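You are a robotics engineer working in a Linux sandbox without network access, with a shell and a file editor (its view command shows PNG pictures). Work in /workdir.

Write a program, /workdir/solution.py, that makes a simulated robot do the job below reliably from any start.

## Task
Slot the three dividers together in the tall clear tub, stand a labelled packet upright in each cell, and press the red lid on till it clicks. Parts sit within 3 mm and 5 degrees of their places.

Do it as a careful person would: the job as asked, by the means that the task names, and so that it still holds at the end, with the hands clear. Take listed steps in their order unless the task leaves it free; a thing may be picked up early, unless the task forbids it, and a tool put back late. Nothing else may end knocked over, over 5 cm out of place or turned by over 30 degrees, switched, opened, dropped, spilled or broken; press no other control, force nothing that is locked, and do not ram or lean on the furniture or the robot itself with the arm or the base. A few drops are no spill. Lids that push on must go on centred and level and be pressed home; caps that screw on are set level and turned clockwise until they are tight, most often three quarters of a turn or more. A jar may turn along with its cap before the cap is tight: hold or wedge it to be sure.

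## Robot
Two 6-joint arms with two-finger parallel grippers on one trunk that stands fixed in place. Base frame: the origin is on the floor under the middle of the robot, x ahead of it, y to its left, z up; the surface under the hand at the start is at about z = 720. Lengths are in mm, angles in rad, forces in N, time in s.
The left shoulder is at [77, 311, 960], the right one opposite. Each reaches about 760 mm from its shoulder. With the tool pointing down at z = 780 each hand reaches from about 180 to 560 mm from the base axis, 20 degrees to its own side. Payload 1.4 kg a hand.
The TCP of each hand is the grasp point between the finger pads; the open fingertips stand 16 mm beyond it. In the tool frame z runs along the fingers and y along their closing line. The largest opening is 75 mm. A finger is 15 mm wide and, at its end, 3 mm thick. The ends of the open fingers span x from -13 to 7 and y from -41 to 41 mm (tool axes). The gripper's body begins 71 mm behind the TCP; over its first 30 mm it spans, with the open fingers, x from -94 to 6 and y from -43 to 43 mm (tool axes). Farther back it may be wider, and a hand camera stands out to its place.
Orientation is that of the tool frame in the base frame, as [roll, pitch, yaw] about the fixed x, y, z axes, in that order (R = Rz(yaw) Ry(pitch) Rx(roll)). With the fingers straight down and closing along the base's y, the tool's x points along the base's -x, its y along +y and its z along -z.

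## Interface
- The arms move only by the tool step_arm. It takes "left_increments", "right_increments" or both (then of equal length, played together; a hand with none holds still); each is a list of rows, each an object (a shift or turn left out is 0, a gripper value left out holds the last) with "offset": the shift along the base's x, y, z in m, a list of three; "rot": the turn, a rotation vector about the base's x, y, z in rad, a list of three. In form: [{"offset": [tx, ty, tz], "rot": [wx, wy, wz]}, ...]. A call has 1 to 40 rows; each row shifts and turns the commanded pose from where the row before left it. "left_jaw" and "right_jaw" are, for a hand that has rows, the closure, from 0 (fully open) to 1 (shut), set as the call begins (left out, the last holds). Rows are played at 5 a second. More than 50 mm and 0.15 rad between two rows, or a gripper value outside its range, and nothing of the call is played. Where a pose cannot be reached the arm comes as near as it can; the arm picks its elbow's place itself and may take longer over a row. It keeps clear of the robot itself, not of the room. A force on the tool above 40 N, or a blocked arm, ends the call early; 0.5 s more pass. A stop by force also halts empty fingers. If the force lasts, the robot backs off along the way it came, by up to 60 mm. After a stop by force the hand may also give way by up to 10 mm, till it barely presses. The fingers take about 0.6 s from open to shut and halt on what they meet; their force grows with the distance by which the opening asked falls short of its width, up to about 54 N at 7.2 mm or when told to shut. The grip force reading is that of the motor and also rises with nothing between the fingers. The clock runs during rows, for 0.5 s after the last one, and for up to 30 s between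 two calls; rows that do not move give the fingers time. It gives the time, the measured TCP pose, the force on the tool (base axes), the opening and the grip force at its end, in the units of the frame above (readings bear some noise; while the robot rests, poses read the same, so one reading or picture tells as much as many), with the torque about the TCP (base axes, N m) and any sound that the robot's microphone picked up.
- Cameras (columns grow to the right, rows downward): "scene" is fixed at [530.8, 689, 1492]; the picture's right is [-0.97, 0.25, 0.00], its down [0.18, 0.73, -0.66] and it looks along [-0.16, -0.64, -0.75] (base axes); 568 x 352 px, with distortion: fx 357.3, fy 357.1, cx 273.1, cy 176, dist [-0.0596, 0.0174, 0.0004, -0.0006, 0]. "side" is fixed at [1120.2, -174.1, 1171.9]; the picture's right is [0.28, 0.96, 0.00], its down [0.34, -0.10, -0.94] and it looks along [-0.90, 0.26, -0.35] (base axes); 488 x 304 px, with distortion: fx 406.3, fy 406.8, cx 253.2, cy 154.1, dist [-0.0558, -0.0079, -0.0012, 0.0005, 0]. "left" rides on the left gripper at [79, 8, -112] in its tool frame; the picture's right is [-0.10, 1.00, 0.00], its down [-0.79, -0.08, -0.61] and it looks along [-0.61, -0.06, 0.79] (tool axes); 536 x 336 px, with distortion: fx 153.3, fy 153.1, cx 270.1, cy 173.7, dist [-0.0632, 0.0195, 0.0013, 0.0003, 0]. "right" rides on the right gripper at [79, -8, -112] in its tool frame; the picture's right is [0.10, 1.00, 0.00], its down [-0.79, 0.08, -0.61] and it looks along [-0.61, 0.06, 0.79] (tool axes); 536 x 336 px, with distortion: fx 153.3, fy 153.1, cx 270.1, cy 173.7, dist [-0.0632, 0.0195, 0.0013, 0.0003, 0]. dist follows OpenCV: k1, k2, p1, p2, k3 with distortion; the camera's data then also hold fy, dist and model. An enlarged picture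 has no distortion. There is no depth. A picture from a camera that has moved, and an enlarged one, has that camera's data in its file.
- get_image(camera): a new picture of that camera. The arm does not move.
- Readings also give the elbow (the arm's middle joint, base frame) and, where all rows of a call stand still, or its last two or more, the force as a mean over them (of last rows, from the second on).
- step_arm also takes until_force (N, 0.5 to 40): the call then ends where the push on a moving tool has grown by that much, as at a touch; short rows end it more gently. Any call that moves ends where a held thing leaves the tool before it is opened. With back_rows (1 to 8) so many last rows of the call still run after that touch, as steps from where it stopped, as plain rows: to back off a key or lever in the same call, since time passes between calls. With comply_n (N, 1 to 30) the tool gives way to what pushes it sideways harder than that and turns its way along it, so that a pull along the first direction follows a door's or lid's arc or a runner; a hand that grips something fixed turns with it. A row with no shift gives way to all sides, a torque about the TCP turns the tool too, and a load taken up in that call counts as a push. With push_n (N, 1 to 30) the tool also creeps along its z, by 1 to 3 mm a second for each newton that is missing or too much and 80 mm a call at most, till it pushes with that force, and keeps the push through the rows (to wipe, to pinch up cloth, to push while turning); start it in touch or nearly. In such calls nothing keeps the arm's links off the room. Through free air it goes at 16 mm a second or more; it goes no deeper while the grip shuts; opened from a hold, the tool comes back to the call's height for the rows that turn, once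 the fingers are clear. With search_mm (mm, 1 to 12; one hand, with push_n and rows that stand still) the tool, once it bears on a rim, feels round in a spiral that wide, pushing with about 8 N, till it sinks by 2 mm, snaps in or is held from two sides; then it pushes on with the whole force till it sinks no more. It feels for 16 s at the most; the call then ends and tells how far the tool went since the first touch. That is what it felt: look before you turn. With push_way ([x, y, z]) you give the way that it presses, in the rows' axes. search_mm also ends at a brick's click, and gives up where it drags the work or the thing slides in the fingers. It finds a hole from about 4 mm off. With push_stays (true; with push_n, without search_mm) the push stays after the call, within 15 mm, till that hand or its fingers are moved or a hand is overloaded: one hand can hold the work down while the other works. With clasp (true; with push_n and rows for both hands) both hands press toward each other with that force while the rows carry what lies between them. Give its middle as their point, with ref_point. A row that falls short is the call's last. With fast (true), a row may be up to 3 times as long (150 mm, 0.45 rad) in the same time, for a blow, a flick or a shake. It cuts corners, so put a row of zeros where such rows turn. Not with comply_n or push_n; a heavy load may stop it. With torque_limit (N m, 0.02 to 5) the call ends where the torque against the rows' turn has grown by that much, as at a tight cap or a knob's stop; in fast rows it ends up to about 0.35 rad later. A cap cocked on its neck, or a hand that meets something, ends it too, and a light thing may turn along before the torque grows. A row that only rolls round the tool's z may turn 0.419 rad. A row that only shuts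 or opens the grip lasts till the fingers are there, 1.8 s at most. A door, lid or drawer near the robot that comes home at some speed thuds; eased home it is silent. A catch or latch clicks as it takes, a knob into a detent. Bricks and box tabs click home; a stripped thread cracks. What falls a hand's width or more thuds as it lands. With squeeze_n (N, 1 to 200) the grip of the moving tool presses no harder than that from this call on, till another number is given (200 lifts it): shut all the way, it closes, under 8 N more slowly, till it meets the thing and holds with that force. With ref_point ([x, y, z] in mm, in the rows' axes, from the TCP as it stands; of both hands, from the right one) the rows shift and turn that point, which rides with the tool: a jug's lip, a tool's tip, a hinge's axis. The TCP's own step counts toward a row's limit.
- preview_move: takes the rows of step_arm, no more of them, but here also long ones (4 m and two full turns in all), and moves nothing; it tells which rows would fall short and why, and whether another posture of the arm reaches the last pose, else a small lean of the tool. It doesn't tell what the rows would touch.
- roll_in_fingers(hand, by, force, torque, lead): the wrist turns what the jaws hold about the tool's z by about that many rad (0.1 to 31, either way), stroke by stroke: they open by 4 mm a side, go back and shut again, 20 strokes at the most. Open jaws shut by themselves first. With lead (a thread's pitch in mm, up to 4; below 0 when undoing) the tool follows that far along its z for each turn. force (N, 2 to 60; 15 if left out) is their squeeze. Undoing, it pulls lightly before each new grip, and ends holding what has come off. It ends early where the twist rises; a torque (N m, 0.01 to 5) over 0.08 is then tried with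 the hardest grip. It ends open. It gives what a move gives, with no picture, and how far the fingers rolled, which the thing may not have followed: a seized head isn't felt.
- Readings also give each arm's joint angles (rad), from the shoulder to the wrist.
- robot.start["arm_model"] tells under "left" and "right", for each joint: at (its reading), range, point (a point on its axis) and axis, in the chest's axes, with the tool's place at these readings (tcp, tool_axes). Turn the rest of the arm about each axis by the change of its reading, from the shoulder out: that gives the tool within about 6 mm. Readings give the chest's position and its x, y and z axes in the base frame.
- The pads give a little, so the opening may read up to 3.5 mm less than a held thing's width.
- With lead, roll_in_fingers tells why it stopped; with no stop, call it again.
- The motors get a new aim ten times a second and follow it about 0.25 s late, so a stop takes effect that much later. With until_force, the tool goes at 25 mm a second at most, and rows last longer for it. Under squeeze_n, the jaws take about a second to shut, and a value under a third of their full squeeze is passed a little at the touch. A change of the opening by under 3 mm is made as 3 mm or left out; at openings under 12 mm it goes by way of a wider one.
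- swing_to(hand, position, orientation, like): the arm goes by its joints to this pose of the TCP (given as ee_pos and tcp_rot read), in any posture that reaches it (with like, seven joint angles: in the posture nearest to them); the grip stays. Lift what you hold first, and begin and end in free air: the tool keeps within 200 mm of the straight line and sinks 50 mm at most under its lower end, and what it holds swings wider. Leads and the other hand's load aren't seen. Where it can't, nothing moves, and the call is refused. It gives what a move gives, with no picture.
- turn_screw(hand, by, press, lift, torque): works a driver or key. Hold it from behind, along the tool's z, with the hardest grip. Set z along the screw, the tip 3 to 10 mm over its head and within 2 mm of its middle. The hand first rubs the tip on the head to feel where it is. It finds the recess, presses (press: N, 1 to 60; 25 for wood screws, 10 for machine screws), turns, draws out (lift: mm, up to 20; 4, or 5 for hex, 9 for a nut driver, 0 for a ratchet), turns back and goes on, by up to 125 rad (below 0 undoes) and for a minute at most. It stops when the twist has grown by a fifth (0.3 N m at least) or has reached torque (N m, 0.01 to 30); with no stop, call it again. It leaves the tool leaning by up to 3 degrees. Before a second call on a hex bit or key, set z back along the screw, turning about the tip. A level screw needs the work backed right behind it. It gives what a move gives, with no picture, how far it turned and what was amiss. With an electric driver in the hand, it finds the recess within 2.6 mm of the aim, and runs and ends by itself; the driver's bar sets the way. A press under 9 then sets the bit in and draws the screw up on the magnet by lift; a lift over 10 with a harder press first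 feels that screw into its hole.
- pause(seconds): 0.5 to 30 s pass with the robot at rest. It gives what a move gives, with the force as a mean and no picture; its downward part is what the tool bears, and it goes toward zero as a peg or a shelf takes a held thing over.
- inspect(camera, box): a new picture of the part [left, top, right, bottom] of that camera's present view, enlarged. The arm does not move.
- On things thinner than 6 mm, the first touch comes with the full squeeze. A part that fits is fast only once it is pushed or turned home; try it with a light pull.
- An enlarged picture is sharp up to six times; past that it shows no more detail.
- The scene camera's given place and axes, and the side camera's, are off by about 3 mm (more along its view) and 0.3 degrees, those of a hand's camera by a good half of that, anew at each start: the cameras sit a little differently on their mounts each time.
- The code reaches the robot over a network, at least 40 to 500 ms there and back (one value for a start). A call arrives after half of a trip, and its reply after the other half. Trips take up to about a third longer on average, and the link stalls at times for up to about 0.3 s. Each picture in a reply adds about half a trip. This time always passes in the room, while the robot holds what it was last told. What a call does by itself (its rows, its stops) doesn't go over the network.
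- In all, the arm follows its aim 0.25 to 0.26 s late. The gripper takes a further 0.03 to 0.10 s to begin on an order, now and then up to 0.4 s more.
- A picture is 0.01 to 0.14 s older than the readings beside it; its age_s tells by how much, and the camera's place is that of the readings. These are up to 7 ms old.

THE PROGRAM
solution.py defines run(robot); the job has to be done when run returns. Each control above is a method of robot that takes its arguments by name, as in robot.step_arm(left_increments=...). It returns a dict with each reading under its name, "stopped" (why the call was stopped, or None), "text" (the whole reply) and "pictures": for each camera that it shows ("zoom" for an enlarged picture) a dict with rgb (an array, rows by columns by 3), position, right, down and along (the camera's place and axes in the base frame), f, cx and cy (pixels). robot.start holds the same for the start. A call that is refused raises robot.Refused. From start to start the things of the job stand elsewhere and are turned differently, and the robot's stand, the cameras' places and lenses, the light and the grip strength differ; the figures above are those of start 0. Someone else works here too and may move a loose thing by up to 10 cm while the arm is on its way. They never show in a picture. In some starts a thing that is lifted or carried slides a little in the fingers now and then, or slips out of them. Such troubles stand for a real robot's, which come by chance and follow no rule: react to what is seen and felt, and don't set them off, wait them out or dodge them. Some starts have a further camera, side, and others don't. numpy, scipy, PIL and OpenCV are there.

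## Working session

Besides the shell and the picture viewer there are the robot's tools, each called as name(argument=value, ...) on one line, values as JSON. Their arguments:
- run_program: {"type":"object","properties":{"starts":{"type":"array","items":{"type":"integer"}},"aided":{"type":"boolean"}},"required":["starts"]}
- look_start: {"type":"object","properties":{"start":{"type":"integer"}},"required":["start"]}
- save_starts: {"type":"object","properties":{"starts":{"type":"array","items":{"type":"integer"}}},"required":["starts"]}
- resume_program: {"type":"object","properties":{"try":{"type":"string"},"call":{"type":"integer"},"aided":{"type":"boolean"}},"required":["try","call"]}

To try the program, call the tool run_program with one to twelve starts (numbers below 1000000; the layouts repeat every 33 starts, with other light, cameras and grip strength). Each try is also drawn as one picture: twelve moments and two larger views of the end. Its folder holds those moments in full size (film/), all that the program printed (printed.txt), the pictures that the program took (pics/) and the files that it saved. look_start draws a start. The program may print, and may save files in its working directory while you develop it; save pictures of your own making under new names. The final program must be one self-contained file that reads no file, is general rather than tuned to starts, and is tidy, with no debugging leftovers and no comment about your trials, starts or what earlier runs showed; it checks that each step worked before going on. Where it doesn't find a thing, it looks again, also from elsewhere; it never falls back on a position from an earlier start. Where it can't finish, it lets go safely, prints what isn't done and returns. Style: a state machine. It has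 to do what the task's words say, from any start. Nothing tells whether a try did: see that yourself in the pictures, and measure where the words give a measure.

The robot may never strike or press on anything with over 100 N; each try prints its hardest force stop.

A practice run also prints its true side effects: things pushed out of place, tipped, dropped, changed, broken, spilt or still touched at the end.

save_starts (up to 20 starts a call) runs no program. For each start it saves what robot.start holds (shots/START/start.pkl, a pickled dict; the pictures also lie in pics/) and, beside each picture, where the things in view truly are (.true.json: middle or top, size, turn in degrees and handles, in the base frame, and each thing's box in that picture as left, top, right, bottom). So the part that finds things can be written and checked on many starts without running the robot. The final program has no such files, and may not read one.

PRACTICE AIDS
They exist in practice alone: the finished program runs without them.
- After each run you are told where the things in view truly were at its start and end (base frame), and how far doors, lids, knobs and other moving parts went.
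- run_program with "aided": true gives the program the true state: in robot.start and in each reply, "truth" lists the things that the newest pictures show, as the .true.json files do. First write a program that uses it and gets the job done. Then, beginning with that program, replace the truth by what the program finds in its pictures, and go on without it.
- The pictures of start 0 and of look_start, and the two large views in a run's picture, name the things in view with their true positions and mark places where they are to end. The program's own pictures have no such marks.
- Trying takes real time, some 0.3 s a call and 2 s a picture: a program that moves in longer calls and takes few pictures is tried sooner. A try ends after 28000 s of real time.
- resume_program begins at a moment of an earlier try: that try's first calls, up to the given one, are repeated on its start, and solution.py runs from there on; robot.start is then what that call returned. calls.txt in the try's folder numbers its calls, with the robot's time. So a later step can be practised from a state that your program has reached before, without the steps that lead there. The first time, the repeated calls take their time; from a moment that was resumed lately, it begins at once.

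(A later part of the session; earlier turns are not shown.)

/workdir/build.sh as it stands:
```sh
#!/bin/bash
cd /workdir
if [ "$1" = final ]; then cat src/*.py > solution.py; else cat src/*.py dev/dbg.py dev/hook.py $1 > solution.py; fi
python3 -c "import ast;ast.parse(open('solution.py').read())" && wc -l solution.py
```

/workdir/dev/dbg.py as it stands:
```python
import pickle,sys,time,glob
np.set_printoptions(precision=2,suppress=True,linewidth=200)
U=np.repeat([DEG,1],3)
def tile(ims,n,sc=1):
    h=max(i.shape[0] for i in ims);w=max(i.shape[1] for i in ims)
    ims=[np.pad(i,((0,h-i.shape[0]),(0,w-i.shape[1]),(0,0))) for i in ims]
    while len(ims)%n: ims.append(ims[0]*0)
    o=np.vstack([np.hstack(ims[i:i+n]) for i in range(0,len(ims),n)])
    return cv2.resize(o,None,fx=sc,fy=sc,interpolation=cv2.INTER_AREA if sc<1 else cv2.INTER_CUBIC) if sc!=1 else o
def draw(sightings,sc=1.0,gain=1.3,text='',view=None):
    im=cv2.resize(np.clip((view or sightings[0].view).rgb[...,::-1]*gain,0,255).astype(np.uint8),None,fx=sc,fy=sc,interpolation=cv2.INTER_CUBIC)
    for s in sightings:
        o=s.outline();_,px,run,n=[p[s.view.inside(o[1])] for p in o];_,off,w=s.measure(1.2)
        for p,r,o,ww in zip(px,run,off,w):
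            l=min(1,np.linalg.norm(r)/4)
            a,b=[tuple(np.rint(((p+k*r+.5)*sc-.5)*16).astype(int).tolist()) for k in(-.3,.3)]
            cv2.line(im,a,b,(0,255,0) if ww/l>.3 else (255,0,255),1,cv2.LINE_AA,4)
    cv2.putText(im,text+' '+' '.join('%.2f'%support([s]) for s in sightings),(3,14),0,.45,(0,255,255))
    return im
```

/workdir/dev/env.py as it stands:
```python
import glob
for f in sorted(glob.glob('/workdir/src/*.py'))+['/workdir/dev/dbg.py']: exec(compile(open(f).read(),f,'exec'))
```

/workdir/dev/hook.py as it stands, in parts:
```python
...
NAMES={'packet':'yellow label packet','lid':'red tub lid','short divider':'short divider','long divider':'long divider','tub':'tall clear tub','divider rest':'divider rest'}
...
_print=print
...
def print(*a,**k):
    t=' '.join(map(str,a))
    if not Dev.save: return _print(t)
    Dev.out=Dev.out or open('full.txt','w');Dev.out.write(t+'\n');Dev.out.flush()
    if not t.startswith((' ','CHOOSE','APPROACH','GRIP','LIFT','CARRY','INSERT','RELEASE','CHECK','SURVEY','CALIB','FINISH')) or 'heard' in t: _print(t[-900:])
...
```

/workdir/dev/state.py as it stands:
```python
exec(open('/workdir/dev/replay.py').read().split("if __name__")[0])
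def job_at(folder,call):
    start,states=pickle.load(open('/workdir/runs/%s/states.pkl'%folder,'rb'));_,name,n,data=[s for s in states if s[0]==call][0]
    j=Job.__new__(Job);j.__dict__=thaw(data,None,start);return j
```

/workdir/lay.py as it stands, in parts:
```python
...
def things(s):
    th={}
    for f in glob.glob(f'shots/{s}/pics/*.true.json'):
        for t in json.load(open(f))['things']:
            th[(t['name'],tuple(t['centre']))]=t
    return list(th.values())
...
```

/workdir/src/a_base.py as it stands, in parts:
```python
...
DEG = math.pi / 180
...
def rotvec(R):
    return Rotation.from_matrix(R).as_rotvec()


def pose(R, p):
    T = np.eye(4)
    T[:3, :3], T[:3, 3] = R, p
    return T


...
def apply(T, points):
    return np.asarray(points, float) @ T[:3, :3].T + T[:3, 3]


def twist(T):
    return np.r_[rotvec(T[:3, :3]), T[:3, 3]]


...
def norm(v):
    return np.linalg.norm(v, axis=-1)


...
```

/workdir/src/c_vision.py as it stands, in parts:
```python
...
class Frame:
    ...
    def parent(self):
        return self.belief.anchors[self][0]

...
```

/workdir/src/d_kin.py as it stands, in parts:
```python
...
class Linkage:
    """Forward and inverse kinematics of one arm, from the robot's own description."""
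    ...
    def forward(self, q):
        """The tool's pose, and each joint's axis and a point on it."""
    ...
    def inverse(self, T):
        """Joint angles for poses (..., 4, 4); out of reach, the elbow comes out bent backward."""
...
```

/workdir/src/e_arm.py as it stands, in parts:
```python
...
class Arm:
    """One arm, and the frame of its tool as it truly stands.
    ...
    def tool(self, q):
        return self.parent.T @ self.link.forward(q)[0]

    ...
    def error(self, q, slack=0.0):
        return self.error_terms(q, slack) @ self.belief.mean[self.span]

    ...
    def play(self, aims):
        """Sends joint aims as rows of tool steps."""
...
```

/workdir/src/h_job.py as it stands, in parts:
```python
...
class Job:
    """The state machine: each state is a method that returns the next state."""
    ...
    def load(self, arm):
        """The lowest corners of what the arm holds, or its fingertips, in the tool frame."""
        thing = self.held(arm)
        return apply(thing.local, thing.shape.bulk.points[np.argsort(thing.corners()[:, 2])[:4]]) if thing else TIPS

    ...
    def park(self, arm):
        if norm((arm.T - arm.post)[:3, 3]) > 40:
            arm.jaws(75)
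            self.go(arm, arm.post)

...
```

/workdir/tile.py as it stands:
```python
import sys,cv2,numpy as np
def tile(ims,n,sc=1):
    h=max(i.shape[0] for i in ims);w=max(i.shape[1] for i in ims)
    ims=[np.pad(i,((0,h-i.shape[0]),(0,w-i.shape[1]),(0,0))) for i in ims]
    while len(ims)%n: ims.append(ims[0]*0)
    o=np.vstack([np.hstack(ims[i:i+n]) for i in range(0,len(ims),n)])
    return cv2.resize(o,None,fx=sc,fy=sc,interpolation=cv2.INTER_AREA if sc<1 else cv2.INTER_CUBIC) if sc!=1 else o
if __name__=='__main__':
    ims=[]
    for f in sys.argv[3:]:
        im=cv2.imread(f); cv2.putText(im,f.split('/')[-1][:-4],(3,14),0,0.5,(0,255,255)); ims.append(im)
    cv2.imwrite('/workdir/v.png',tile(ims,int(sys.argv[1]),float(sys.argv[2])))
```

```bash
cd /workdir && cat > dev/x2.py <<'E'
def survey(self):
    out={}
    for arm in self.world.arms:
        for q4,q5 in product((0.7,1.05,1.3,1.57,1.85,2.1,2.45),(-1.95,-1.6,-1.2,-0.8,0,0.8,1.2,1.6,1.95)):
            qs=[np.array([0,0.5,1.1,q3,q4,q5]) for q3 in np.arange(0.8,1.53,0.02)]
            P=[arm.link.forward(arm.aim)[0]]+[arm.link.forward(q)[0] for q in qs]
            rows=[{"offset": ((b - a)[:3, 3] / 1000).tolist(), "rot": rotvec(b[:3, :3] @ a[:3, :3].T).tolist()} for a,b in zip(P,P[1:])]
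            try: out[arm.side,q4,q5]=arm.robot.r.preview_move(**{arm.side+'_increments':rows})['text']
            except Exception as e: out[arm.side,q4,q5]='EXC '+str(e)
    pickle.dump(out,open('prev.pkl','wb'))
Job.survey=survey
E
./build.sh dev/x2.py
```

```text
1565 solution.py
```

run_program(starts=[19], aided=true)

```text
start 19: the program ran to its end; ended at 47 s after 126 calls; force stops 0; side effects: none; picture: runs/018_start19/film.png
truly, at the start (base frame, mm): tall clear tub middle [516.0, -188.0, 770.0], turned 103.0 degrees; short divider middle [509.0, -38.0, 766.0], turned 3.0 degrees; long divider middle [507.0, -10.0, 766.0], turned 3.0 degrees; long divider middle [510.0, -66.0, 766.0], turned 3.0 degrees; yellow label packet middle [373.0, -293.0, 764.0], turned 5.0 degrees; yellow label packet middle [390.0, -154.0, 764.0], turned -21.0 degrees; yellow label packet middle [433.0, -357.0, 764.0], turned -173.0 degrees; yellow label packet middle [403.0, -431.0, 764.0], turned -65.0 degrees; yellow label packet middle [573.0, -359.0, 764.0], turned 94.0 degrees; yellow label packet middle [521.0, -347.0, 764.0], turned -69.0 degrees; red tub lid middle [514.0, 118.0, 737.0], turned -71.0 degrees; divider rest middle [509.0, -38.0, 734.0], turned -87.0 degrees; flour scoop middle [650.0, -330.0, 736.0], turned -86.0 degrees
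truly, at the end (base frame, mm): tall clear tub middle [516.0, -188.0, 770.0], turned 103.0 degrees; short divider middle [509.0, -38.0, 766.0], turned 3.0 degrees; long divider middle [507.0, -10.0, 766.0], turned 3.0 degrees; long divider middle [510.0, -66.0, 766.0], turned 3.0 degrees; yellow label packet middle [373.0, -293.0, 764.0], turned 5.0 degrees; yellow label packet middle [390.0, -154.0, 764.0], turned -21.0 degrees; yellow label packet middle [433.0, -357.0, 764.0], turned -173.0 degrees; yellow label packet middle [403.0, -431.0, 764.0], turned -65.0 degrees; yellow label packet middle [573.0, -359.0, 764.0], turned 94.0 degrees; yellow label packet middle [521.0, -347.0, 764.0], turned -69.0 degrees; red tub lid middle [514.0, 118.0, 737.0], turned -71.0 degrees; divider rest middle [509.0, -38.0, 734.0], turned -87.0 degrees; flour scoop middle [650.0, -330.0, 736.0], turned -86.0 degrees
END c0 30s
```

```bash
cd /workdir && python3 - <<'E'
import pickle
o=pickle.load(open('runs/018_start19/prev.pkl','rb'))
for k in [('right',1.57,-1.6),('right',1.57,0),('right',0.7,0.8),('left',2.1,1.6)]: print(k,o[k][:700],'\n')
E
```

```text
('right', 1.57, -1.6) every row is in reach 

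('right', 1.57, 0) every row is in reach 

('right', 0.7, 0.8) every row is in reach 

('left', 2.1, 1.6) every row is in reach 
```

```bash
cd /workdir && python3 - <<'E'
import pickle,collections
o=pickle.load(open('runs/018_start19/prev.pkl','rb'))
print(collections.Counter(v[:60] for v in o.values()).most_common(8))
for k,v in o.items():
    if not v.startswith('every') and k[0]=='right': print(k,v[:200])
E
```

```text
[('every row is in reach', 123), ('right hand would fall short: row 1 (row 1: joint 4 at its en', 1), ('left hand would fall short: row 1 (row 1: joint 4 at its end', 1), ('left hand would fall short: row 1, 2, 3, 4, 5, 6, 7, 8 (row ', 1)]
('right', 2.45, -1.95) right hand would fall short: row 1 (row 1: joint 4 at its end (1 is at the shoulder); short by 261.0 mm and 1.274 rad; another posture of the arm reaches the last pose)
```

```bash
cd /workdir && cat > dev/x2.py <<'E'
def survey(self):
    out={}
    for arm in self.world.arms: self.park(arm)
    arm=self.world.arms[0]
    for n,q4 in enumerate((0.85,1.1,1.35,1.57,1.8,2.05,2.3)):
        for q5 in (-1.95,-1.6,-1.25,-0.9,-0.45,0,0.45,0.9,1.25,1.6,1.95)[::(-1)**n]:
            Q=lambda q3: np.array([-0.2,0.25,1.3,q3,q4,q5])
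            assert arm.link.forward(Q(1.3))[0][2,3]>960
            try:
                arm.play([Q(1.15)]*2);a=arm.q
                arm.play([Q(x) for x in (1.22,1.3,1.37,1.44,1.5,1.5,1.5)])
                out[q4,q5]=(a-Q(1.15),arm.q-Q(1.5),arm.reply['right_wrist_force'],arm.reply['right_ft_torque'],arm.reply['text'])
                arm.play([Q(1.15)])
            except Stopped: print('stop',q4,q5)
    pickle.dump(out,open('prev.pkl','wb'))
Job.survey=survey
E
./build.sh dev/x2.py
```

```text
1570 solution.py
```

run_program(starts=[19], aided=true)

```text
start 19: the program ran to its end; ended at 441 s after 235 calls; force stops 0; side effects: none; picture: runs/019_start19/film.png
truly, at the start (base frame, mm): tall clear tub middle [516.0, -188.0, 770.0], turned 103.0 degrees; short divider middle [509.0, -38.0, 766.0], turned 3.0 degrees; long divider middle [507.0, -10.0, 766.0], turned 3.0 degrees; long divider middle [510.0, -66.0, 766.0], turned 3.0 degrees; yellow label packet middle [373.0, -293.0, 764.0], turned 5.0 degrees; yellow label packet middle [390.0, -154.0, 764.0], turned -21.0 degrees; yellow label packet middle [433.0, -357.0, 764.0], turned -173.0 degrees; yellow label packet middle [403.0, -431.0, 764.0], turned -65.0 degrees; yellow label packet middle [573.0, -359.0, 764.0], turned 94.0 degrees; yellow label packet middle [521.0, -347.0, 764.0], turned -69.0 degrees; red tub lid middle [514.0, 118.0, 737.0], turned -71.0 degrees; divider rest middle [509.0, -38.0, 734.0], turned -87.0 degrees; flour scoop middle [650.0, -330.0, 736.0], turned -86.0 degrees
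truly, at the end (base frame, mm): tall clear tub middle [516.0, -188.0, 770.0], turned 103.0 degrees; short divider middle [509.0, -38.0, 766.0], turned 3.0 degrees; long divider middle [507.0, -10.0, 766.0], turned 3.0 degrees; long divider middle [510.0, -66.0, 766.0], turned 3.0 degrees; yellow label packet middle [373.0, -293.0, 764.0], turned 5.0 degrees; yellow label packet middle [390.0, -154.0, 764.0], turned -21.0 degrees; yellow label packet middle [433.0, -357.0, 764.0], turned -173.0 degrees; yellow label packet middle [403.0, -431.0, 764.0], turned -65.0 degrees; yellow label packet middle [573.0, -359.0, 764.0], turned 94.0 degrees; yellow label packet middle [521.0, -347.0, 764.0], turned -69.0 degrees; red tub lid middle [514.0, 118.0, 737.0], turned -71.0 degrees; flour scoop middle [650.0, -330.0, 736.0], turned -86.0 degrees
truly, parts that move: kitchen scale tare button slides from 0 (shut) to 2 (open) mm: -0 at the start, -0 to -0 on the way, -0 at the end
END c235 218s
```

```bash
cd /workdir && python3 - <<'E'
import pickle,numpy as np
np.set_printoptions(precision=3,suppress=True,linewidth=220)
o=pickle.load(open('runs/019_start19/prev.pkl','rb'))
A=sorted({k[0] for k in o});B=sorted({k[1] for k in o})
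print(B)
for j,i in((1,3),(1,2),(0,3)):
    print('which',j,i)
    for a in A: print(a,np.array([round(o[a,b][j][i]*1e3) for b in B]))
print(o[1.35,-1.6][1:4],o[1.35,0][1:4]);print([l for l in o[1.35,-1.6][4].split('\n') if not l.startswith(('left','right','chest'))])
E
```

```text
[-1.95, -1.6, -1.25, -0.9, -0.45, 0, 0.45, 0.9, 1.25, 1.6, 1.95]
which 1 3
0.85 [-18 -21  -9 -15 -14 -10 -16 -11  -7  -8 -15]
1.1 [-12 -17 -22 -13 -16  -9 -17 -12  -9  -6 -15]
1.35 [ -7 -14 -13 -17  -8 -12  -9  -5 -10 -11  -9]
1.57 [-12  -8 -15 -10 -15  -9  -5  -8 -10  -3  -8]
1.8 [-13 -11 -12 -18  -7  -9  -9  -3  -3  -3  -9]
2.05 [ -7 -11 -11  -9 -13 -11  -8  -9  -2  -5   0]
2.3 [ -7 -12 -15  -8 -10  -8  -2   2  -3   2   2]
which 1 2
0.85 [15  6  5 -2 -1 -2 -1 -1 -2 -2 -2]
1.1 [ 3  2  1 -3 -3 -3 -2 -3 -1 -3 -3]
1.35 [  3   0   1  -5  -5  -4  -7  -8 -17  -7  -7]
1.57 [-10  -1  -6  -6  -6 -10 -14  -8  -7  -8  -7]
1.8 [ -3  -7  -8   2  -1  -2  -6  -5 -17 -17 -17]
2.05 [ -8  -8  -7 -10 -11 -10 -12 -12 -20 -21 -16]
2.3 [ -7  -7  -6  -6  -4 -10  -7 -11 -15 -20 -19]
which 0 3
0.85 [ 7 15 13  5 13 14  2 12 11 10 11]
1.1 [ 9 -2  7  6  8 11 11 11  8 14 16]
1.35 [11  6  4  8 10 12 20 15 16 12 18]
1.57 [ 9  4  6  5 11 14 12 22 16 19 22]
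1.8 [ 9 11 15 -1 16 10 17 19 24 17 17]
2.05 [ 6 14  5  6 13  6 14 22 23 21 22]
2.3 [ 6  8 10  6  6 12 10 27 26 28 24]
(array([ 0.001, -0.004, -0.   , -0.014, -0.01 , -0.007]), [2.3, -0.3, 0.6], [0.05, -0.09, 0.06]) (array([-0.   , -0.003, -0.004, -0.012, -0.005, -0.007]), [-0.4, 0.0, 0.0], [0.03, -0.09, 0.08])
['clock: 145.7']
```

```bash
cd /workdir && python3 - <<'E'
import pickle,glob,collections,re,numpy as np
L=pickle.load(open('runs/017_start19/log.pkl','rb'))
print(L[449][2]['text']);print(L[449][1]);print([k for k in L[449][2]])
C=collections.Counter()
for n,k,r in L[1:]:
    if n=='step_arm':
        for l in r['text'].split('\n'): C[re.sub(r'[-\d.]+','#',l)[:90]]+=1
print(C)
E
```

```text
clock: 762.6
left_ee_pos: [296.3, 361.7, 1030.6]
left_tcp_rot: [3.054, 0.541, 1.99]
left_wrist_force: [-0.8, -0.1, -0.6]
left_mean force: [0.26, -0.12, 0.15]
left_ft_torque: [-0.01, -0.03, -0.01]
left_finger_gap: 75.0
left_grasp_force: 0.1
left_joint angles: [-0.454, -0.178, 0.0, 1.794, 1.445, 1.03, -1.559]
left_elbow: [35.9, 287.9, 1219.9]
right_ee_pos: [572.2, -200.0, 931.6]
right_tcp_rot: [-2.965, 0.14, -1.23]
right_wrist_force: [-5.7, -1.0, -1.8]
right_mean force: [-8.12, -1.45, -3.25]
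right_ft_torque: [0.08, -0.4, -0.05]
right_finger_gap: 2.1
right_grasp_force: 11.1
right_joint angles: [0.227, 0.937, 0.0, 0.648, 1.396, 1.414, -1.66]
right_elbow: [287.1, -248.1, 1116.1]
right joints allow a turn about the tool's z of: [0.175, -0.349]
chest position: [0.0, -0.1, 960.0]
chest axes: [[1.0, 0.0, 0.0], [0.0, 1.0, 0.0], [0.0, 0.0, 1.0]]
{'right_increments': [{'offset': [0.005328970655533454, 0.0021827019882022397, 0.0010758076595094508], 'rot': [0.002919098844373856, -0.021152889861327445, 0.01834942515441064]}, {'offset': [-0.006757874013610604, -0.0015022113705023515, -0.0027850985171259026], 'rot': [-0.007128407756462821, 0.02942166613030611, 0.005913992695716222]}, {'offset': [0.0, 0.0, 0.0], 'rot': [0.0, 0.0, 0.0]}, {'offset': [0.0, 0.0, 0.0], 'rot': [0.0, 0.0, 0.0]}]}
['stopped', 'text', 'clock', 'left_ee_pos', 'left_tcp_rot', 'left_wrist_force', 'left_mean force', 'left_ft_torque', 'left_finger_gap', 'left_grasp_force', 'left_joint angles', 'left_elbow', 'right_ee_pos', 'right_tcp_rot', 'right_wrist_force', 'right_mean force', 'right_ft_torque', 'right_finger_gap', 'right_grasp_force', 'right_joint angles', 'right_elbow', "right joints allow a turn about the tool's z of", 'chest position', 'chest axes', 'pictures']
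Counter({'clock: #': 233, 'left_ee_pos: [#, #, #]': 233, 'left_tcp_rot: [#, #, #]': 233, 'left_wrist_force: [#, #, #]': 233, 'left_ft_torque: [#, #, #]': 233, 'left_finger_gap: #': 233, 'left_grasp_force: #': 233, 'left_joint angles: [#, #, #, #, #, #, #]': 233, 'left_elbow: [#, #, #]': 233, 'right_ee_pos: [#, #, #]': 233, 'right_tcp_rot: [#, #, #]': 233, 'right_wrist_force: [#, #, #]': 233, 'right_ft_torque: [#, #, #]': 233, 'right_finger_gap: #': 233, 'right_grasp_force: #': 233, 'right_joint angles: [#, #, #, #, #, #, #]': 233, 'right_elbow: [#, #, #]': 233, 'chest position: [#, #, #]': 233, 'chest axes: [[#, #, #], [#, #, #], [#, #, #]]': 233, 'left_mean force: [#, #, #]': 231, 'right_mean force: [#, #, #]': 231, "right joints allow a turn about the tool's z of: [#, #]": 224, "left joints allow a turn about the tool's z of: [#, #]": 9, 'stops so far: #, the hardest at # N': 3, 'stopped in row # (right hand): the force on the tool passed its limit at # N (the readings': 1})
```

```bash
cd /workdir && cat > drift.py <<'E'
exec(open('dev/env.py').read())
import matplotlib;matplotlib.use('Agg');import matplotlib.pyplot as plt
def drift(run):
    st=pickle.load(open('runs/%s/states.pkl'%run,'rb'))[0]
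    K={s:Linkage(st['arm_model'][s],np.round(st['chest position'])) for s in('left','right')};R=[]
    for side,q0,aims,q,F,Tq,c in pickle.load(open('runs/%s/moves.pkl'%run,'rb')):
        T,ax,pt=K[side].forward(q);tau=np.cross(ax,T[:3,3]-pt)@F+ax@Tq*1000
        true=q-tau/Arm.STIFFNESS;A=K[side].forward(aims[-1])[0];B=K[side].forward(true)[0]
        R.append(np.r_[c,side=='right',(aims[-1]-true)*1e3,(A-B)[:3,3],rotvec(A[:3,:3]@B[:3,:3].T)*1e3,aims.min(0),aims.max(0)])
    return np.array(R)
if __name__=='__main__':
    R=drift(sys.argv[1])
    for r in R:
        if int(sys.argv[2])<=r[0]<=int(sys.argv[3]): print(r[:2].astype(int),r[2:8].round().astype(int),r[8:11].round(1),r[11:14].round().astype(int),'min q2 %.2f q5 %.2f max q3 %.2f'%(r[16],r[19],r[23]))
E
python3 -c "import matplotlib" || sed -i '/matplotlib/d' drift.py; python3 drift.py 017_start19 425 470
```

```text
[425   1] [-9  2 13  0 -7 -2] [-5.6  0.  -3.6] [12 12 -6] min q2 1.84 q5 0.64 max q3 0.70
[429   1] [-11  -2   1  20   3 -19] [-7.3 -2.7  0.1] [ 3 23  7] min q2 1.86 q5 0.63 max q3 0.66
[430   1] [ -7   2  15 -17  -5 -11] [-3.  -1.1 -3.9] [3 0 4] min q2 1.87 q5 0.63 max q3 0.65
[432   1] [ -7 -18 -13   8  -2 -11] [ 1.  -3.1  9.4] [ -9 -20   4] min q2 1.64 q5 0.64 max q3 0.97
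[436   1] [ -7  34  38 252  -3  27] [-64.9 -18.5 -48.8] [-65 323 -32] min q2 0.67 q5 -1.68 max q3 1.42
[440   1] [ -4  25  43 232 -15  32] [-61.7 -14.4 -43.3] [-47 302 -31] min q2 0.66 q5 -1.67 max q3 1.42
[441   1] [ -2 -20 -10 -80  -7 -25] [22.8  5.3 13.4] [  31 -110   22] min q2 0.67 q5 -1.67 max q3 1.43
[442   1] [  -6  -41   -8 -157   24  -36] [43.3  3.1 23.2] [  24 -212   29] min q2 0.67 q5 -1.67 max q3 1.43
[443   1] [  5  24  35 214 -21  25] [-58.   -6.7 -36.3] [-35 275 -14] min q2 0.66 q5 -1.67 max q3 1.45
[444   1] [  0  19  44 217 -11  27] [-59.4 -11.7 -36.7] [-47 280 -24] min q2 0.67 q5 -1.67 max q3 1.45
[448   1] [ -5 -16  12 -51   3 -21] [11.9 -0.3  5.6] [  9 -58  15] min q2 0.67 q5 -1.66 max q3 1.46
[449   1] [ -1   9  35 163  -6   7] [-45.  -10.1 -22.2] [-40 204  -7] min q2 0.66 q5 -1.67 max q3 1.47
[450   1] [-10  -3  43 105  -7   2] [-32.  -11.2 -14.6] [-25 143 -11] min q2 0.67 q5 -1.66 max q3 1.47
[451   1] [-5  0 38 96 -1  3] [-29.4  -8.9 -13.4] [-28 131  -7] min q2 0.67 q5 -1.66 max q3 1.48
[452   1] [ -1 -11  43  60  -8  -7] [-21.9  -3.8  -7.7] [-12  90   7] min q2 0.68 q5 -1.66 max q3 1.48
[456   1] [ -5  -8  34  93 -20  -4] [-28.5  -4.9  -7.9] [ -5 120   1] min q2 0.68 q5 -1.66 max q3 1.49
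[457   1] [ -1  38  50 345 -28  30] [-89.9 -14.5 -59.2] [-56 436 -22] min q2 0.67 q5 -1.68 max q3 1.50
[458   1] [ -3 -19  33  37   4 -17] [-13.1  -5.1   0.1] [-14  45  13] min q2 0.70 q5 -1.67 max q3 1.49
[459   1] [ -3   5  52 223 -14  16] [-62.1 -12.4 -29.4] [-43 279 -16] min q2 0.67 q5 -1.67 max q3 1.50
[460   1] [ -2   9  46 194   0   9] [-54.9 -12.8 -24.5] [-52 245 -10] min q2 0.69 q5 -1.67 max q3 1.51
[464   1] [   1  -54   37 -139  -31  -42] [30.  12.  15.2] [  64 -154   41] min q2 0.66 q5 -1.69 max q3 1.49
[465   1] [ -2 -16  21  51 -12  -6] [-15.6  -1.9   1.2] [ 0 57  5] min q2 0.66 q5 -1.67 max q3 1.48
[466   1] [ -4 -11  15  22   3 -17] [-6.6 -3.6  1.2] [-7 22 13] min q2 0.67 q5 -1.67 max q3 1.48
[467   1] [ -2  -2  34 167  -3  13] [-46.3 -10.7 -15.2] [-38 197 -14] min q2 0.67 q5 -1.68 max q3 1.45
[468   1] [ -3   0  38 117  -4  -5] [-35.4  -8.7 -12.4] [-29 152   2] min q2 0.66 q5 -1.67 max q3 1.48
[469   1] [-10   0  29 184   5   6] [-48.3 -16.9 -14.4] [-51 209 -16] min q2 0.64 q5 -1.67 max q3 1.50Traceback (most recent call last):
  File "<string>", line 1, in <module>
    import matplotlib
ModuleNotFoundError: No module named 'matplotlib'
```

```bash
cd /workdir && ls runs/017_start19/film runs/017_start19/ | grep -v look | head -40; ls shots/19/pics; rm -f v.png; python3 - <<'E'
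import cv2,glob
from tile import tile
f=sorted(glob.glob('runs/017_start19/film/*'))
ims=[cv2.imread(x) for x in f[-4:] if x.endswith(('png','jpg'))]+[cv2.imread(x) for x in glob.glob('shots/19/pics/*s*e.png')]
print([i.shape for i in ims]);cv2.imwrite('v.png',tile(ims,2))
E
```

```text
runs/017_start19/:
calls.txt
film
film.png
full.txt
log.pkl
moves.pkl
pics
printed.txt
solution.py
states.pkl

runs/017_start19/film:
00_0s.png
01_25s.png
02_68s.png
03_106s.png
04_146s.png
05_184s.png
06_269s.png
07_345s.png
08_430s.png
09_533s.png
10_728s.png
11_849s.png
000_left.json
000_left.png
000_left.true.json
000_right.json
000_right.png
000_right.true.json
000_scene.json
000_scene.png
000_scene.true.json
000_side.json
000_side.png
000_side.true.json
[(400, 640, 3), (400, 640, 3), (400, 640, 3), (400, 640, 3), (352, 568, 3), (304, 488, 3)]
```

View /workdir/v.png

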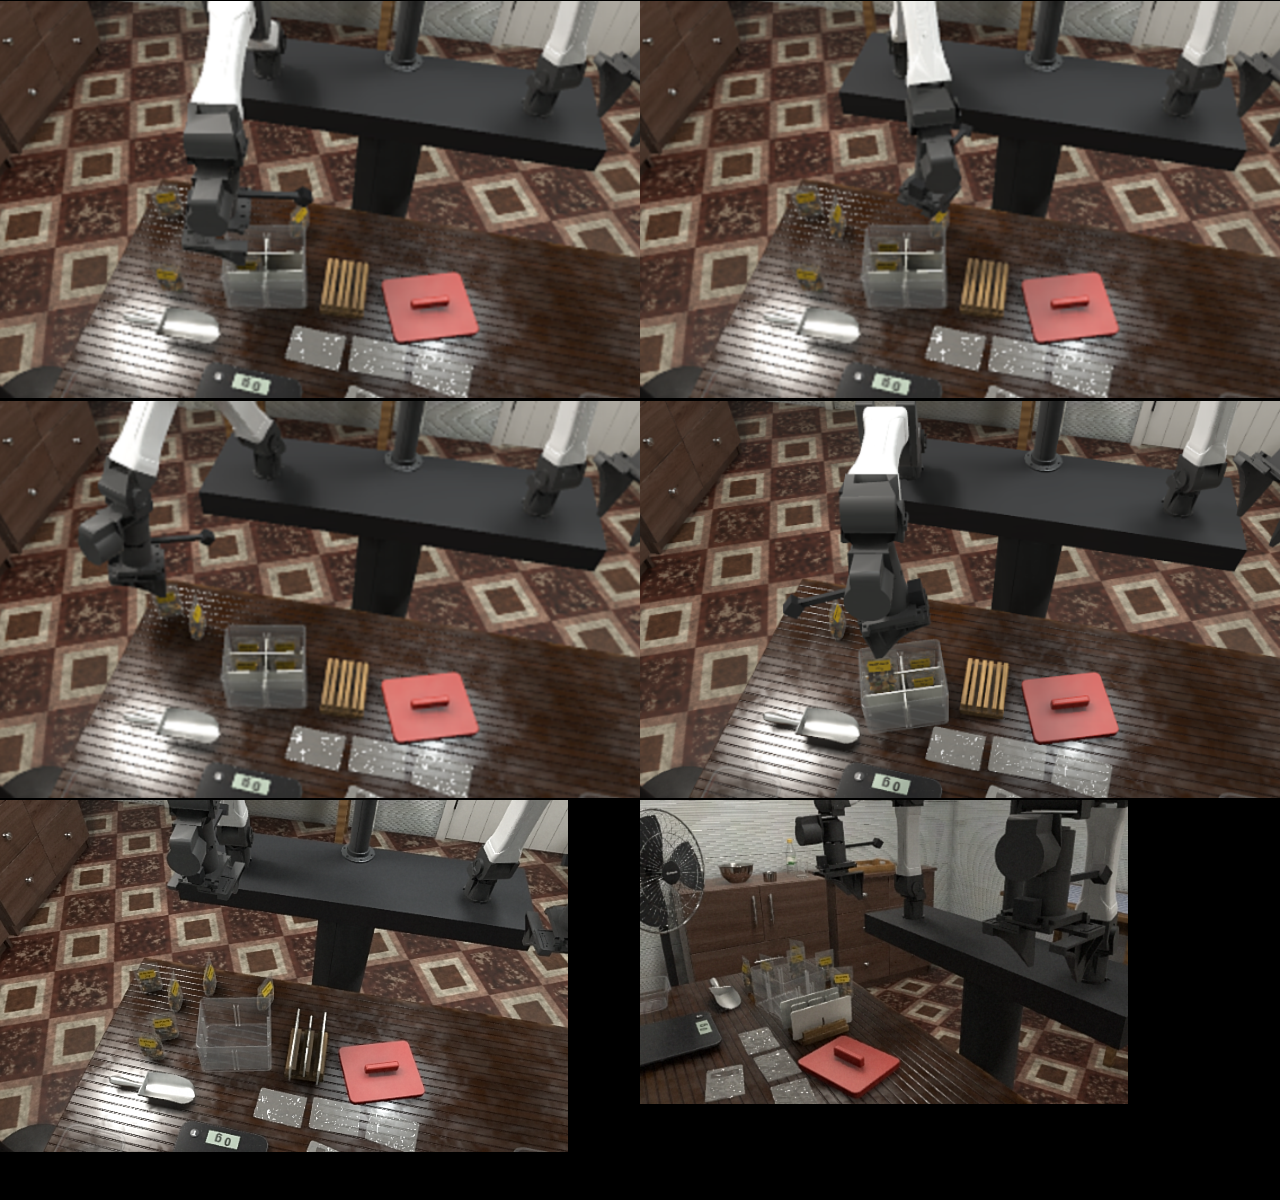

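```bash
cd /workdir && cat > dev/x2.py <<'E'
def survey(self):
    for arm in self.world.arms: self.park(arm)
    arm=self.world.arms[0]
    for q0,q1,q2,q4,q5 in (0.227,0.6,1.0,1.41,-1.66),(0.227,0.6,0.65,1.41,-1.66),(0.227,0.94,0.65,1.41,-1.66),(0.227,0.94,0.65,1.41,0),(0.227,1.05,0.45,1.57,0),(-0.2,0.94,0.65,1.57,0),(0.227,0.6,1.0,1.41,-1.66):
        Q=lambda q3: np.array([q0,q1,q2,q3,q4,q5])
        for x in 1.1,1.2,1.3,1.35,1.4,1.45,1.5,1.2:
            assert arm.link.forward(Q(x))[0][2,3]>900
            arm.play([Q(x)]*4);print(' X',Q(x),((arm.q-Q(x))*1e3).round(),(arm.link.forward(arm.q)[0]-arm.link.forward(Q(x))[0])[:3,3].round(1))
Job.survey=survey
E
./build.sh dev/x2.py
```

```text
1563 solution.py
```

run_program(starts=[19], aided=true)

```text
start 19: the program ran to its end; ended at 81 s after 40 calls; force stops 1, the hardest at 40 N; side effects: none; picture: runs/020_start19/film.png
truly, at the start (base frame, mm): tall clear tub middle [516.0, -188.0, 770.0], turned 103.0 degrees; short divider middle [509.0, -38.0, 766.0], turned 3.0 degrees; long divider middle [507.0, -10.0, 766.0], turned 3.0 degrees; long divider middle [510.0, -66.0, 766.0], turned 3.0 degrees; yellow label packet middle [373.0, -293.0, 764.0], turned 5.0 degrees; yellow label packet middle [390.0, -154.0, 764.0], turned -21.0 degrees; yellow label packet middle [433.0, -357.0, 764.0], turned -173.0 degrees; yellow label packet middle [403.0, -431.0, 764.0], turned -65.0 degrees; yellow label packet middle [573.0, -359.0, 764.0], turned 94.0 degrees; yellow label packet middle [521.0, -347.0, 764.0], turned -69.0 degrees; red tub lid middle [514.0, 118.0, 737.0], turned -71.0 degrees; divider rest middle [509.0, -38.0, 734.0], turned -87.0 degrees; flour scoop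 middle [650.0, -330.0, 736.0], turned -86.0 degrees
truly, at the end (base frame, mm): tall clear tub middle [516.0, -188.0, 770.0], turned 103.0 degrees; short divider middle [509.0, -38.0, 766.0], turned 3.0 degrees; long divider middle [507.0, -10.0, 766.0], turned 3.0 degrees; long divider middle [510.0, -66.0, 766.0], turned 3.0 degrees; yellow label packet middle [373.0, -293.0, 764.0], turned 5.0 degrees; yellow label packet middle [390.0, -154.0, 764.0], turned -21.0 degrees; yellow label packet middle [433.0, -357.0, 764.0], turned -173.0 degrees; yellow label packet middle [403.0, -431.0, 764.0], turned -65.0 degrees; yellow label packet middle [573.0, -359.0, 764.0], turned 94.0 degrees; yellow label packet middle [521.0, -347.0, 764.0], turned -69.0 degrees; red tub lid middle [514.0, 118.0, 737.0], turned -71.0 degrees; small zip bag middle [632.0, -68.0, 722.0]; kitchen scale tare button middle [724.0, -215.0, 739.0], slid to -0.0 (shut 0.0, open 2.0); divider rest middle [509.0, -38.0, 734.0], turned -87.0 degrees; flour scoop middle [650.0, -330.0, 736.0], turned -86.0 degrees; small zip bag middle [628.0, 40.0, 722.0]
truly, parts that move: kitchen scale tare button slides from 0 (shut) to 2 (open) mm: -0 at the start, -0 to -0 on the way, -0 at the end
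RECOVER c38 36s
Traceback (most recent call last):
  File "solution.py", line 1545, in run
    try: _run(Proxy(robot))
         ~~~~^^^^^^^^^^^^^^
  File "solution.py", line 1439, in run
    state = state()
  File "solution.py", line 1531, in g
    return f(self,*a,**k)
  File "solution.py", line 1399, in recover
    self.world.look([self.plan.thing, self.world.tub])
                     ^^^^^^^^^^^^^^^
AttributeError: 'NoneType' object has no attribute 'thing'

END c40 37s
```

```bash
cd /workdir && grep ' X' runs/020_start19/full.txt | tr -s ' '
```

```text
 X [ 0.23 0.6 1. 1.1 1.41 -1.66] [ -3. -19. 13. -7. -13. 11.] [-2. 0. 5.3]
 X [ 0.23 0.6 1. 1.2 1.41 -1.66] [ -2. -17. 10. -24. -10. 8.] [2.6 1.1 7.1]
 X [ 0.23 0.6 1. 1.3 1.41 -1.66] [ -4. -18. 11. -14. -14. 4.] [0.4 0.3 5.2]
 X [ 0.23 0.6 1. 1.35 1.41 -1.66] [ -4. -16. 8. -14. -14. 3.] [1. 0.7 5.1]
 X [ 0.23 0.6 1. 1.4 1.41 -1.66] [ -4. -11. 3. -5. -14. 3.] [-0.2 0.6 3.9]
 X [ 0.23 0.6 1. 1.45 1.41 -1.66] [ -2. -10. -1. -7. -9. 4.] [1.3 0.9 4.8]
 X [ 0.23 0.6 1. 1.5 1.41 -1.66] [ -3. -10. -1. -32. -10. 4.] [7.3 2.4 5.2]
 X [ 0.23 0.6 1. 1.2 1.41 -1.66] [-5. -9. -9. 25. -7. 2.] [-4.1 -2.4 5. ]
 X [ 0.23 0.6 0.65 1.1 1.41 -1.66] [ -5. -30. 58. -10. 0. 1.] [-5.4 -3.9 -4.6]
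 X [ 0.23 0.6 0.65 1.2 1.41 -1.66] [ -5. -30. 51. -40. -2. 2.] [ 0.1 -2.5 2.9]
 X [ 0.23 0.6 0.65 1.3 1.41 -1.66] [ -4. -25. 30. -23. -4. 1.] [-1. -2. 5.3]
 X [ 0.23 0.6 0.65 1.35 1.41 -1.66] [ -5. -22. 35. -35. -4. 2.] [ 1.7 -1.8 3. ]
 X [ 0.23 0.6 0.65 1.4 1.41 -1.66] [ -5. -24. 23. -15. -5. 2.] [-1.7 -2.3 5.4]
 X [ 0.23 0.6 0.65 1.45 1.41 -1.66] [ -5. -21. 17. -27. -5. 2.] [ 1.9 -1.2 7.4]
 X [ 0.23 0.6 0.65 1.5 1.41 -1.66] [ -5. -21. 19. -64. -6. 2.] [ 9.6 0.9 10. ]
 X [ 0.23 0.6 0.65 1.2 1.41 -1.66] [ -4. -13. 7. 25. -2. 2.] [-6.7 -3.5 0.4]
 X [ 0.23 0.94 0.65 1.1 1.41 -1.66] [-2. -5. -1. -4. -4. 4.] [ 1. -0.3 3.4]
 X [ 0.23 0.94 0.65 1.2 1.41 -1.66] [ -2. 0. -18. -12. -7. 2.] [5.6 1.1 7. ]
 X [ 0.23 0.94 0.65 1.3 1.41 -1.66] [ -2. 1. -10. -16. -7. 3.] [5.2 1.5 3.8]
 X [ 0.23 0.94 0.65 1.35 1.41 -1.66] [-0. -6. -8. 1. -7. 4.] [1.1 1.4 5.7]
 X [ 0.23 0.94 0.65 1.4 1.41 -1.66] [ -0. -5. -2. -13. -8. 2.] [3.3 2. 3.4]
 X [ 0.23 0.94 0.65 1.45 1.41 -1.66] [ -0. 1. -9. -51. -9. 2.] [13.4 4.5 3.7]
 X [ 0.23 0.94 0.65 1.5 1.41 -1.66] [ -0. -2. 2. -101. -9. 2.] [23.3 7. 3. ]
 X [ 0.23 0.94 0.65 1.2 1.41 -1.66] [-2. -6. -8. 31. -6. 2.] [-5.5 -1.2 3.3]
 X [0.23 0.94 0.65 1.1 1.41 0. ] [ 5. 40. -42. 22. -5. -3.] [ 0.1 3.6 -9.6]
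 X [0.23 0.94 0.65 1.2 1.41 0. ] [ 5. 28. 8. -32. -6. -2.] [ 4.1 4.5 -14.7]
 X [0.23 0.94 0.65 1.3 1.41 0. ] [ 5. 24. 6. -15. -6. -2.] [ 0.6 3.7 -12.4]
 X [0.23 0.94 0.65 1.35 1.41 0. ] [ 5. 26. 0. -21. -7. -1.] [ 3. 4.5 -12. ]
 X [0.23 0.94 0.65 1.4 1.41 0. ] [ 5. 22. -7. -12. -8. -2.] [ 2.5 4.3 -7.9]
 X [0.23 0.94 0.65 1.45 1.41 0. ] [ 5. 20. -3. -54. -9. -3.] [11.6 6.5 -8.8]
 X [0.23 0.94 0.65 1.5 1.41 0. ] [ 5. 18. -20. -105. -9. -2.] [26.7 10.2 -5. ]
 X [0.23 0.94 0.65 1.2 1.41 0. ] [ 5. 21. -17. 12. -5. -2.] [-1.3 3.2 -5.9]
 X [0.23 1.05 0.45 1.1 1.57 0. ] [ 3. -5. -30. -5. -12. -0.] [ 4.5 5.1 13.3]
```

```bash
cd /workdir && python3 - <<'E'
exec(open('dev/state.py').read())
np.set_printoptions(precision=3)
j=job_at('017_start19',419);a=j.world.arms[0]
_print(twist(a.parent.T)/U,a.belief.mean[a.span]/DEG)
for q in ([0.224,0.59,1.0,1.468,1.4,-1.66],[0.222,0.579,0.669,1.436,1.404,-1.66],[0.227,0.938,0.652,1.399,1.4,-1.66],[0.232,0.958,0.63,1.395,1.4,0],[0.216,1.048,0.539,1.353,1.393,-1.726],[0.23,1.045,0.42,1.095,1.56,0],[ 0.222,1.246,0.483,1.295,1.395,-1.759]):
    q=np.array(q);T=a.tool(q+a.error(q));_print(q,a.link.inverse(T),(T-a.link.forward(q)[0])[:3,3])
_print(a.link.straight,a.link.low,a.link.high)
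for run,c in ('017_start17',146),('017_start18',110),('017_start16',67),('016_start9',66):
  for a in job_at(run,[s[0] for s in pickle.load(open('runs/%s/states.pkl'%run,'rb'))[1]][-2]).world.arms:
    q=np.array([0.227,0.938,0.652,1.399,1.4,-1.66]);T=a.tool(q+a.error(q));_print(run,a.side,a.link.inverse(T)-q,a.error(q),(T-a.link.forward(q)[0])[:3,3],apply(a.parent.T,a.link.base)-a.link.base)
E
```

```text
[ -0.331  -1.069   0.     32.915 -10.315  -4.007] [-0.146  0.863  0.721  3.418 -1.059  4.771  0.473  0.555 -0.16   0.028  0.085  0.072  0.101  0.041  0.032]
[ 0.224  0.59   1.     1.468  1.4   -1.66 ] [ 0.208  0.666  0.894  1.577  1.393 -1.591] [-6.582 -7.544 -5.575]
[ 0.222  0.579  0.669  1.436  1.404 -1.66 ] [ 0.208  0.703  0.469  1.595  1.392 -1.591] [ -4.661  -6.186 -13.559]
[ 0.227  0.938  0.652  1.399  1.4   -1.66 ] [ 0.211  1.158  0.237  1.67   1.392 -1.59 ] [-6.421 -8.382 -7.107]
[0.232 0.958 0.63  1.395 1.4   0.   ] [0.216 1.167 0.227 1.655 1.392 0.069] [-3.435 -3.929 -2.251]
[ 0.216  1.048  0.539  1.353  1.393 -1.726] [ 0.201  1.212  0.192  1.568  1.384 -1.657] [-6.237 -8.621 -8.402]
[0.23  1.045 0.42  1.095 1.56  0.   ] [0.216 1.152 0.166 1.25  1.545 0.068] [ -3.22   -3.63  -11.013]
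[ 0.222  1.246  0.483  1.295  1.395 -1.759] [ 0.206  1.378  0.169  1.485  1.387 -1.69 ] [-6.464 -9.795 -6.727]
0.24019736315217965 [-2.583 -1.536  0.64  -1.536  0.035 -2.059] [3.019 2.059 3.054 1.536 3.107 2.059]
017_start17 right [ 0.009  0.035 -0.059  0.035  0.021 -0.01 ] [ 0.001  0.015  0.01   0.008  0.014 -0.018] [ 1.544  1.782 -1.574] [ 3.997  4.337 -2.523]
017_start17 left [ 0.007  0.054 -0.101  0.067  0.048  0.007] [0.001 0.007 0.002 0.022 0.045 0.001] [ 1.186  4.199 -0.386] [ 5.172 -3.949 -1.543]
017_start18 right [ 0.012  0.025 -0.051  0.036  0.032  0.009] [ 0.002  0.009  0.005  0.006  0.026 -0.   ] [-0.428  0.508  1.228] [1.02  4.451 2.44 ]
017_start18 left [-0.014 -0.071  0.13  -0.078 -0.016  0.092] [-0.001  0.009  0.002 -0.018 -0.023  0.107] [-7.223  6.169 -0.148] [-6.06   8.941 -2.257]
017_start16 right [-0.009  0.051 -0.09   0.061 -0.009  0.009] [-0.006  0.006 -0.     0.023 -0.018  0.014] [-0.004 -3.228 -2.734] [ 5.862 -1.707 -1.865]
017_start16 left [-0.003 -0.086  0.151 -0.118 -0.019 -0.01 ] [-0.013  0.011 -0.    -0.049 -0.029 -0.018] [ 1.599 -2.09   4.062] [-11.134  -1.391   0.36 ]
016_start9 right [ 0.008 -0.025  0.042 -0.05  -0.021 -0.072] [-0.003  0.008 -0.001 -0.03  -0.03  -0.082] [6.143 9.587 3.036] [-3.767  3.627  0.687]
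016_start9 left [-0.008 -0.053  0.088 -0.069  0.002 -0.008] [-0.011  0.005  0.005 -0.034 -0.005 -0.009] [2.515 4.007 3.887] [-6.066  0.736  1.231]
```

```bash
cd /workdir && cat > gauge.py <<'E'
exec(open('dev/state.py').read())
from lay import things
def gauge(run):
    st=int(run.split('start')[1]);S=pickle.load(open('runs/%s/states.pkl'%run,'rb'))[1]
    j=job_at(run,[s[0] for s in S if s[1]=='choose'][0]);w=j.world;A=[];B=[]
    for t in [w.tub,w.lid,*w.packets,*w.dividers]:
        c=apply(t.T,(0,0,t.shape.height/2));u=min([u for u in things(st) if u['name']==NAMES[t.shape.name]],key=lambda u:norm(c-u['centre']));A.append(c);B.append(u['centre'])
    A,B=np.array(A),np.array(B);R=Rotation.align_vectors(B-B.mean(0),A-A.mean(0))[0].as_matrix()
    return j,pose(R,B[0]-R@A[0]),A[0]-B[0]
if __name__=='__main__':
    np.set_printoptions(precision=3)
    j,G,e=gauge('017_start19');_print(e);a=j.world.arms[0]
    for q in ([0.224,0.59,1.0,1.468,1.4,-1.66],[0.222,0.579,0.669,1.436,1.404,-1.66],[0.227,0.938,0.652,1.399,1.4,-1.66],[0.232,0.958,0.63,1.395,1.4,0],[0.216,1.048,0.539,1.353,1.393,-1.726],[0.23,1.045,0.42,1.095,1.56,0]):
        q=np.array(q);T=G@a.tool(q+a.error(q));_print(q,a.link.inverse(T),(T-a.link.forward(q)[0])[:3,3])
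    for r in sorted(glob.glob('runs/01[67]*')):
        j,G,e=gauge(r[5:]);_print(r[5:],e.round(1),[(apply(G@a.parent.T,a.link.base)-a.link.base).round(1) for a in j.world.arms])
E
python3 gauge.py
```

```text
[-2.225  0.132 -0.466]
[ 0.224  0.59   1.     1.468  1.4   -1.66 ] [ 0.201  0.673  0.873  1.582  1.384 -1.596] [-3.643 -8.49  -3.528]
[ 0.222  0.579  0.669  1.436  1.404 -1.66 ] [ 0.199  0.717  0.435  1.608  1.382 -1.596] [ -2.773  -8.263 -11.177]
[ 0.227  0.938  0.652  1.399  1.4   -1.66 ] [ 0.205  1.155  0.223  1.665  1.383 -1.595] [-3.199 -9.562 -4.636]
[0.232 0.958 0.63  1.395 1.4   0.   ] [0.21  1.164 0.214 1.65  1.383 0.065] [-0.157 -5.065  0.264]
[ 0.216  1.048  0.539  1.353  1.393 -1.726] [ 0.194  1.208  0.178  1.564  1.375 -1.66 ] [-2.963 -9.901 -5.757]
[0.23  1.045 0.42  1.095 1.56  0.   ] [0.209 1.148 0.154 1.246 1.537 0.066] [-0.461 -5.756 -8.023]
016_start0 [ 2.9  2.8 -0.1] [array([ 5.2,  1. , -2.2]), array([-4.8,  0. , -0.5])]
016_start1 [ 1.5 -1.9 -0.3] [array([11.2, -0.7, -1.3]), array([ 6.3,  4.8, -0.8])]
016_start10 [-2.7  7.3 -0.1] [array([-5.9, -2.7,  0.2]), array([ 1.7, -1.8, -2.1])]
016_start5 [-0.6  0.6 -0.2] [array([ 4.5, -1. , -2.4]), array([ 2.6, -5.3, -5.5])]
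016_start6 [-3.8 -4.3 -0.3] [array([-5.1, -1.2, -2.9]), array([ 2.3, -2.8, -0.2])]
016_start7 [-2.6  2.2 -0.2] [array([-4.2, -1.1, -0.4]), array([ 0.8,  0.9, -1.1])]
016_start8 [-2.9  0.6 -0.2] [array([17.1,  2.8, -6.8]), array([ 3.6, -5.4, -2.7])]
016_start9 [ 3.5  4.8 -0.3] [array([-9.1,  2.9,  0.2]), array([-7.2, -1. , -1.3])]
017_start11 [ 2.4  2.4 -0.3] [array([-15.,   1.,  -0.]), array([-6.1, -3. , -2.3])]
017_start12 [-5.2  3.3 -0.3] [array([13.2, -6. , -6.9]), array([13.9, -6.2, -4.7])]
017_start13 [ 1.8  0.4 -0.2] [array([-11.9,   1.6,   0.3]), array([19.5,  3.3, -5.6])]
017_start14 [ 1.7 -4.2 -0.1] [array([-8.6,  1.9,  1.5]), array([23.8,  1.8, -4.2])]
017_start15 [ 0.8  0.5 -0.2] [array([-2.4,  2.4, -0.1]), array([ 1.6, -3.3, -1.2])]
017_start16 [ 1.6 -1.9 -0.2] [array([ 3.1,  0.6, -7.4]), array([-14. ,   0.7,  -4.3])]
017_start17 [ 0.8  1.3 -0.2] [array([ 4. ,  1. , -4.1]), array([ 3.6, -7.1, -2.2])]
017_start18 [-0.8  1.1 -0.2] [array([ 2.7,  2.4, -1. ]), array([-6.2,  6.2, -3.8])]
017_start19 [-2.2  0.1 -0.5] [array([16.8, -3.5, -2.7]), array([3.3, 0.7, 0.6])]
017_start20 [-0.9 -2.8 -0.2] [array([23.1, -0.6, -4.8]), array([ 7.7,  2.4, -2. ])]
017_start22 [-4.1  3.9 -0.1] [array([-8.1, -0.4, -0.7]), array([ 1.1, -3.6, -2.5])]
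017_start23 [-3.  -1.1 -0.2] [array([22.4, -3.2, -6.5]), array([-2. , -3.2, -0.9])]
```

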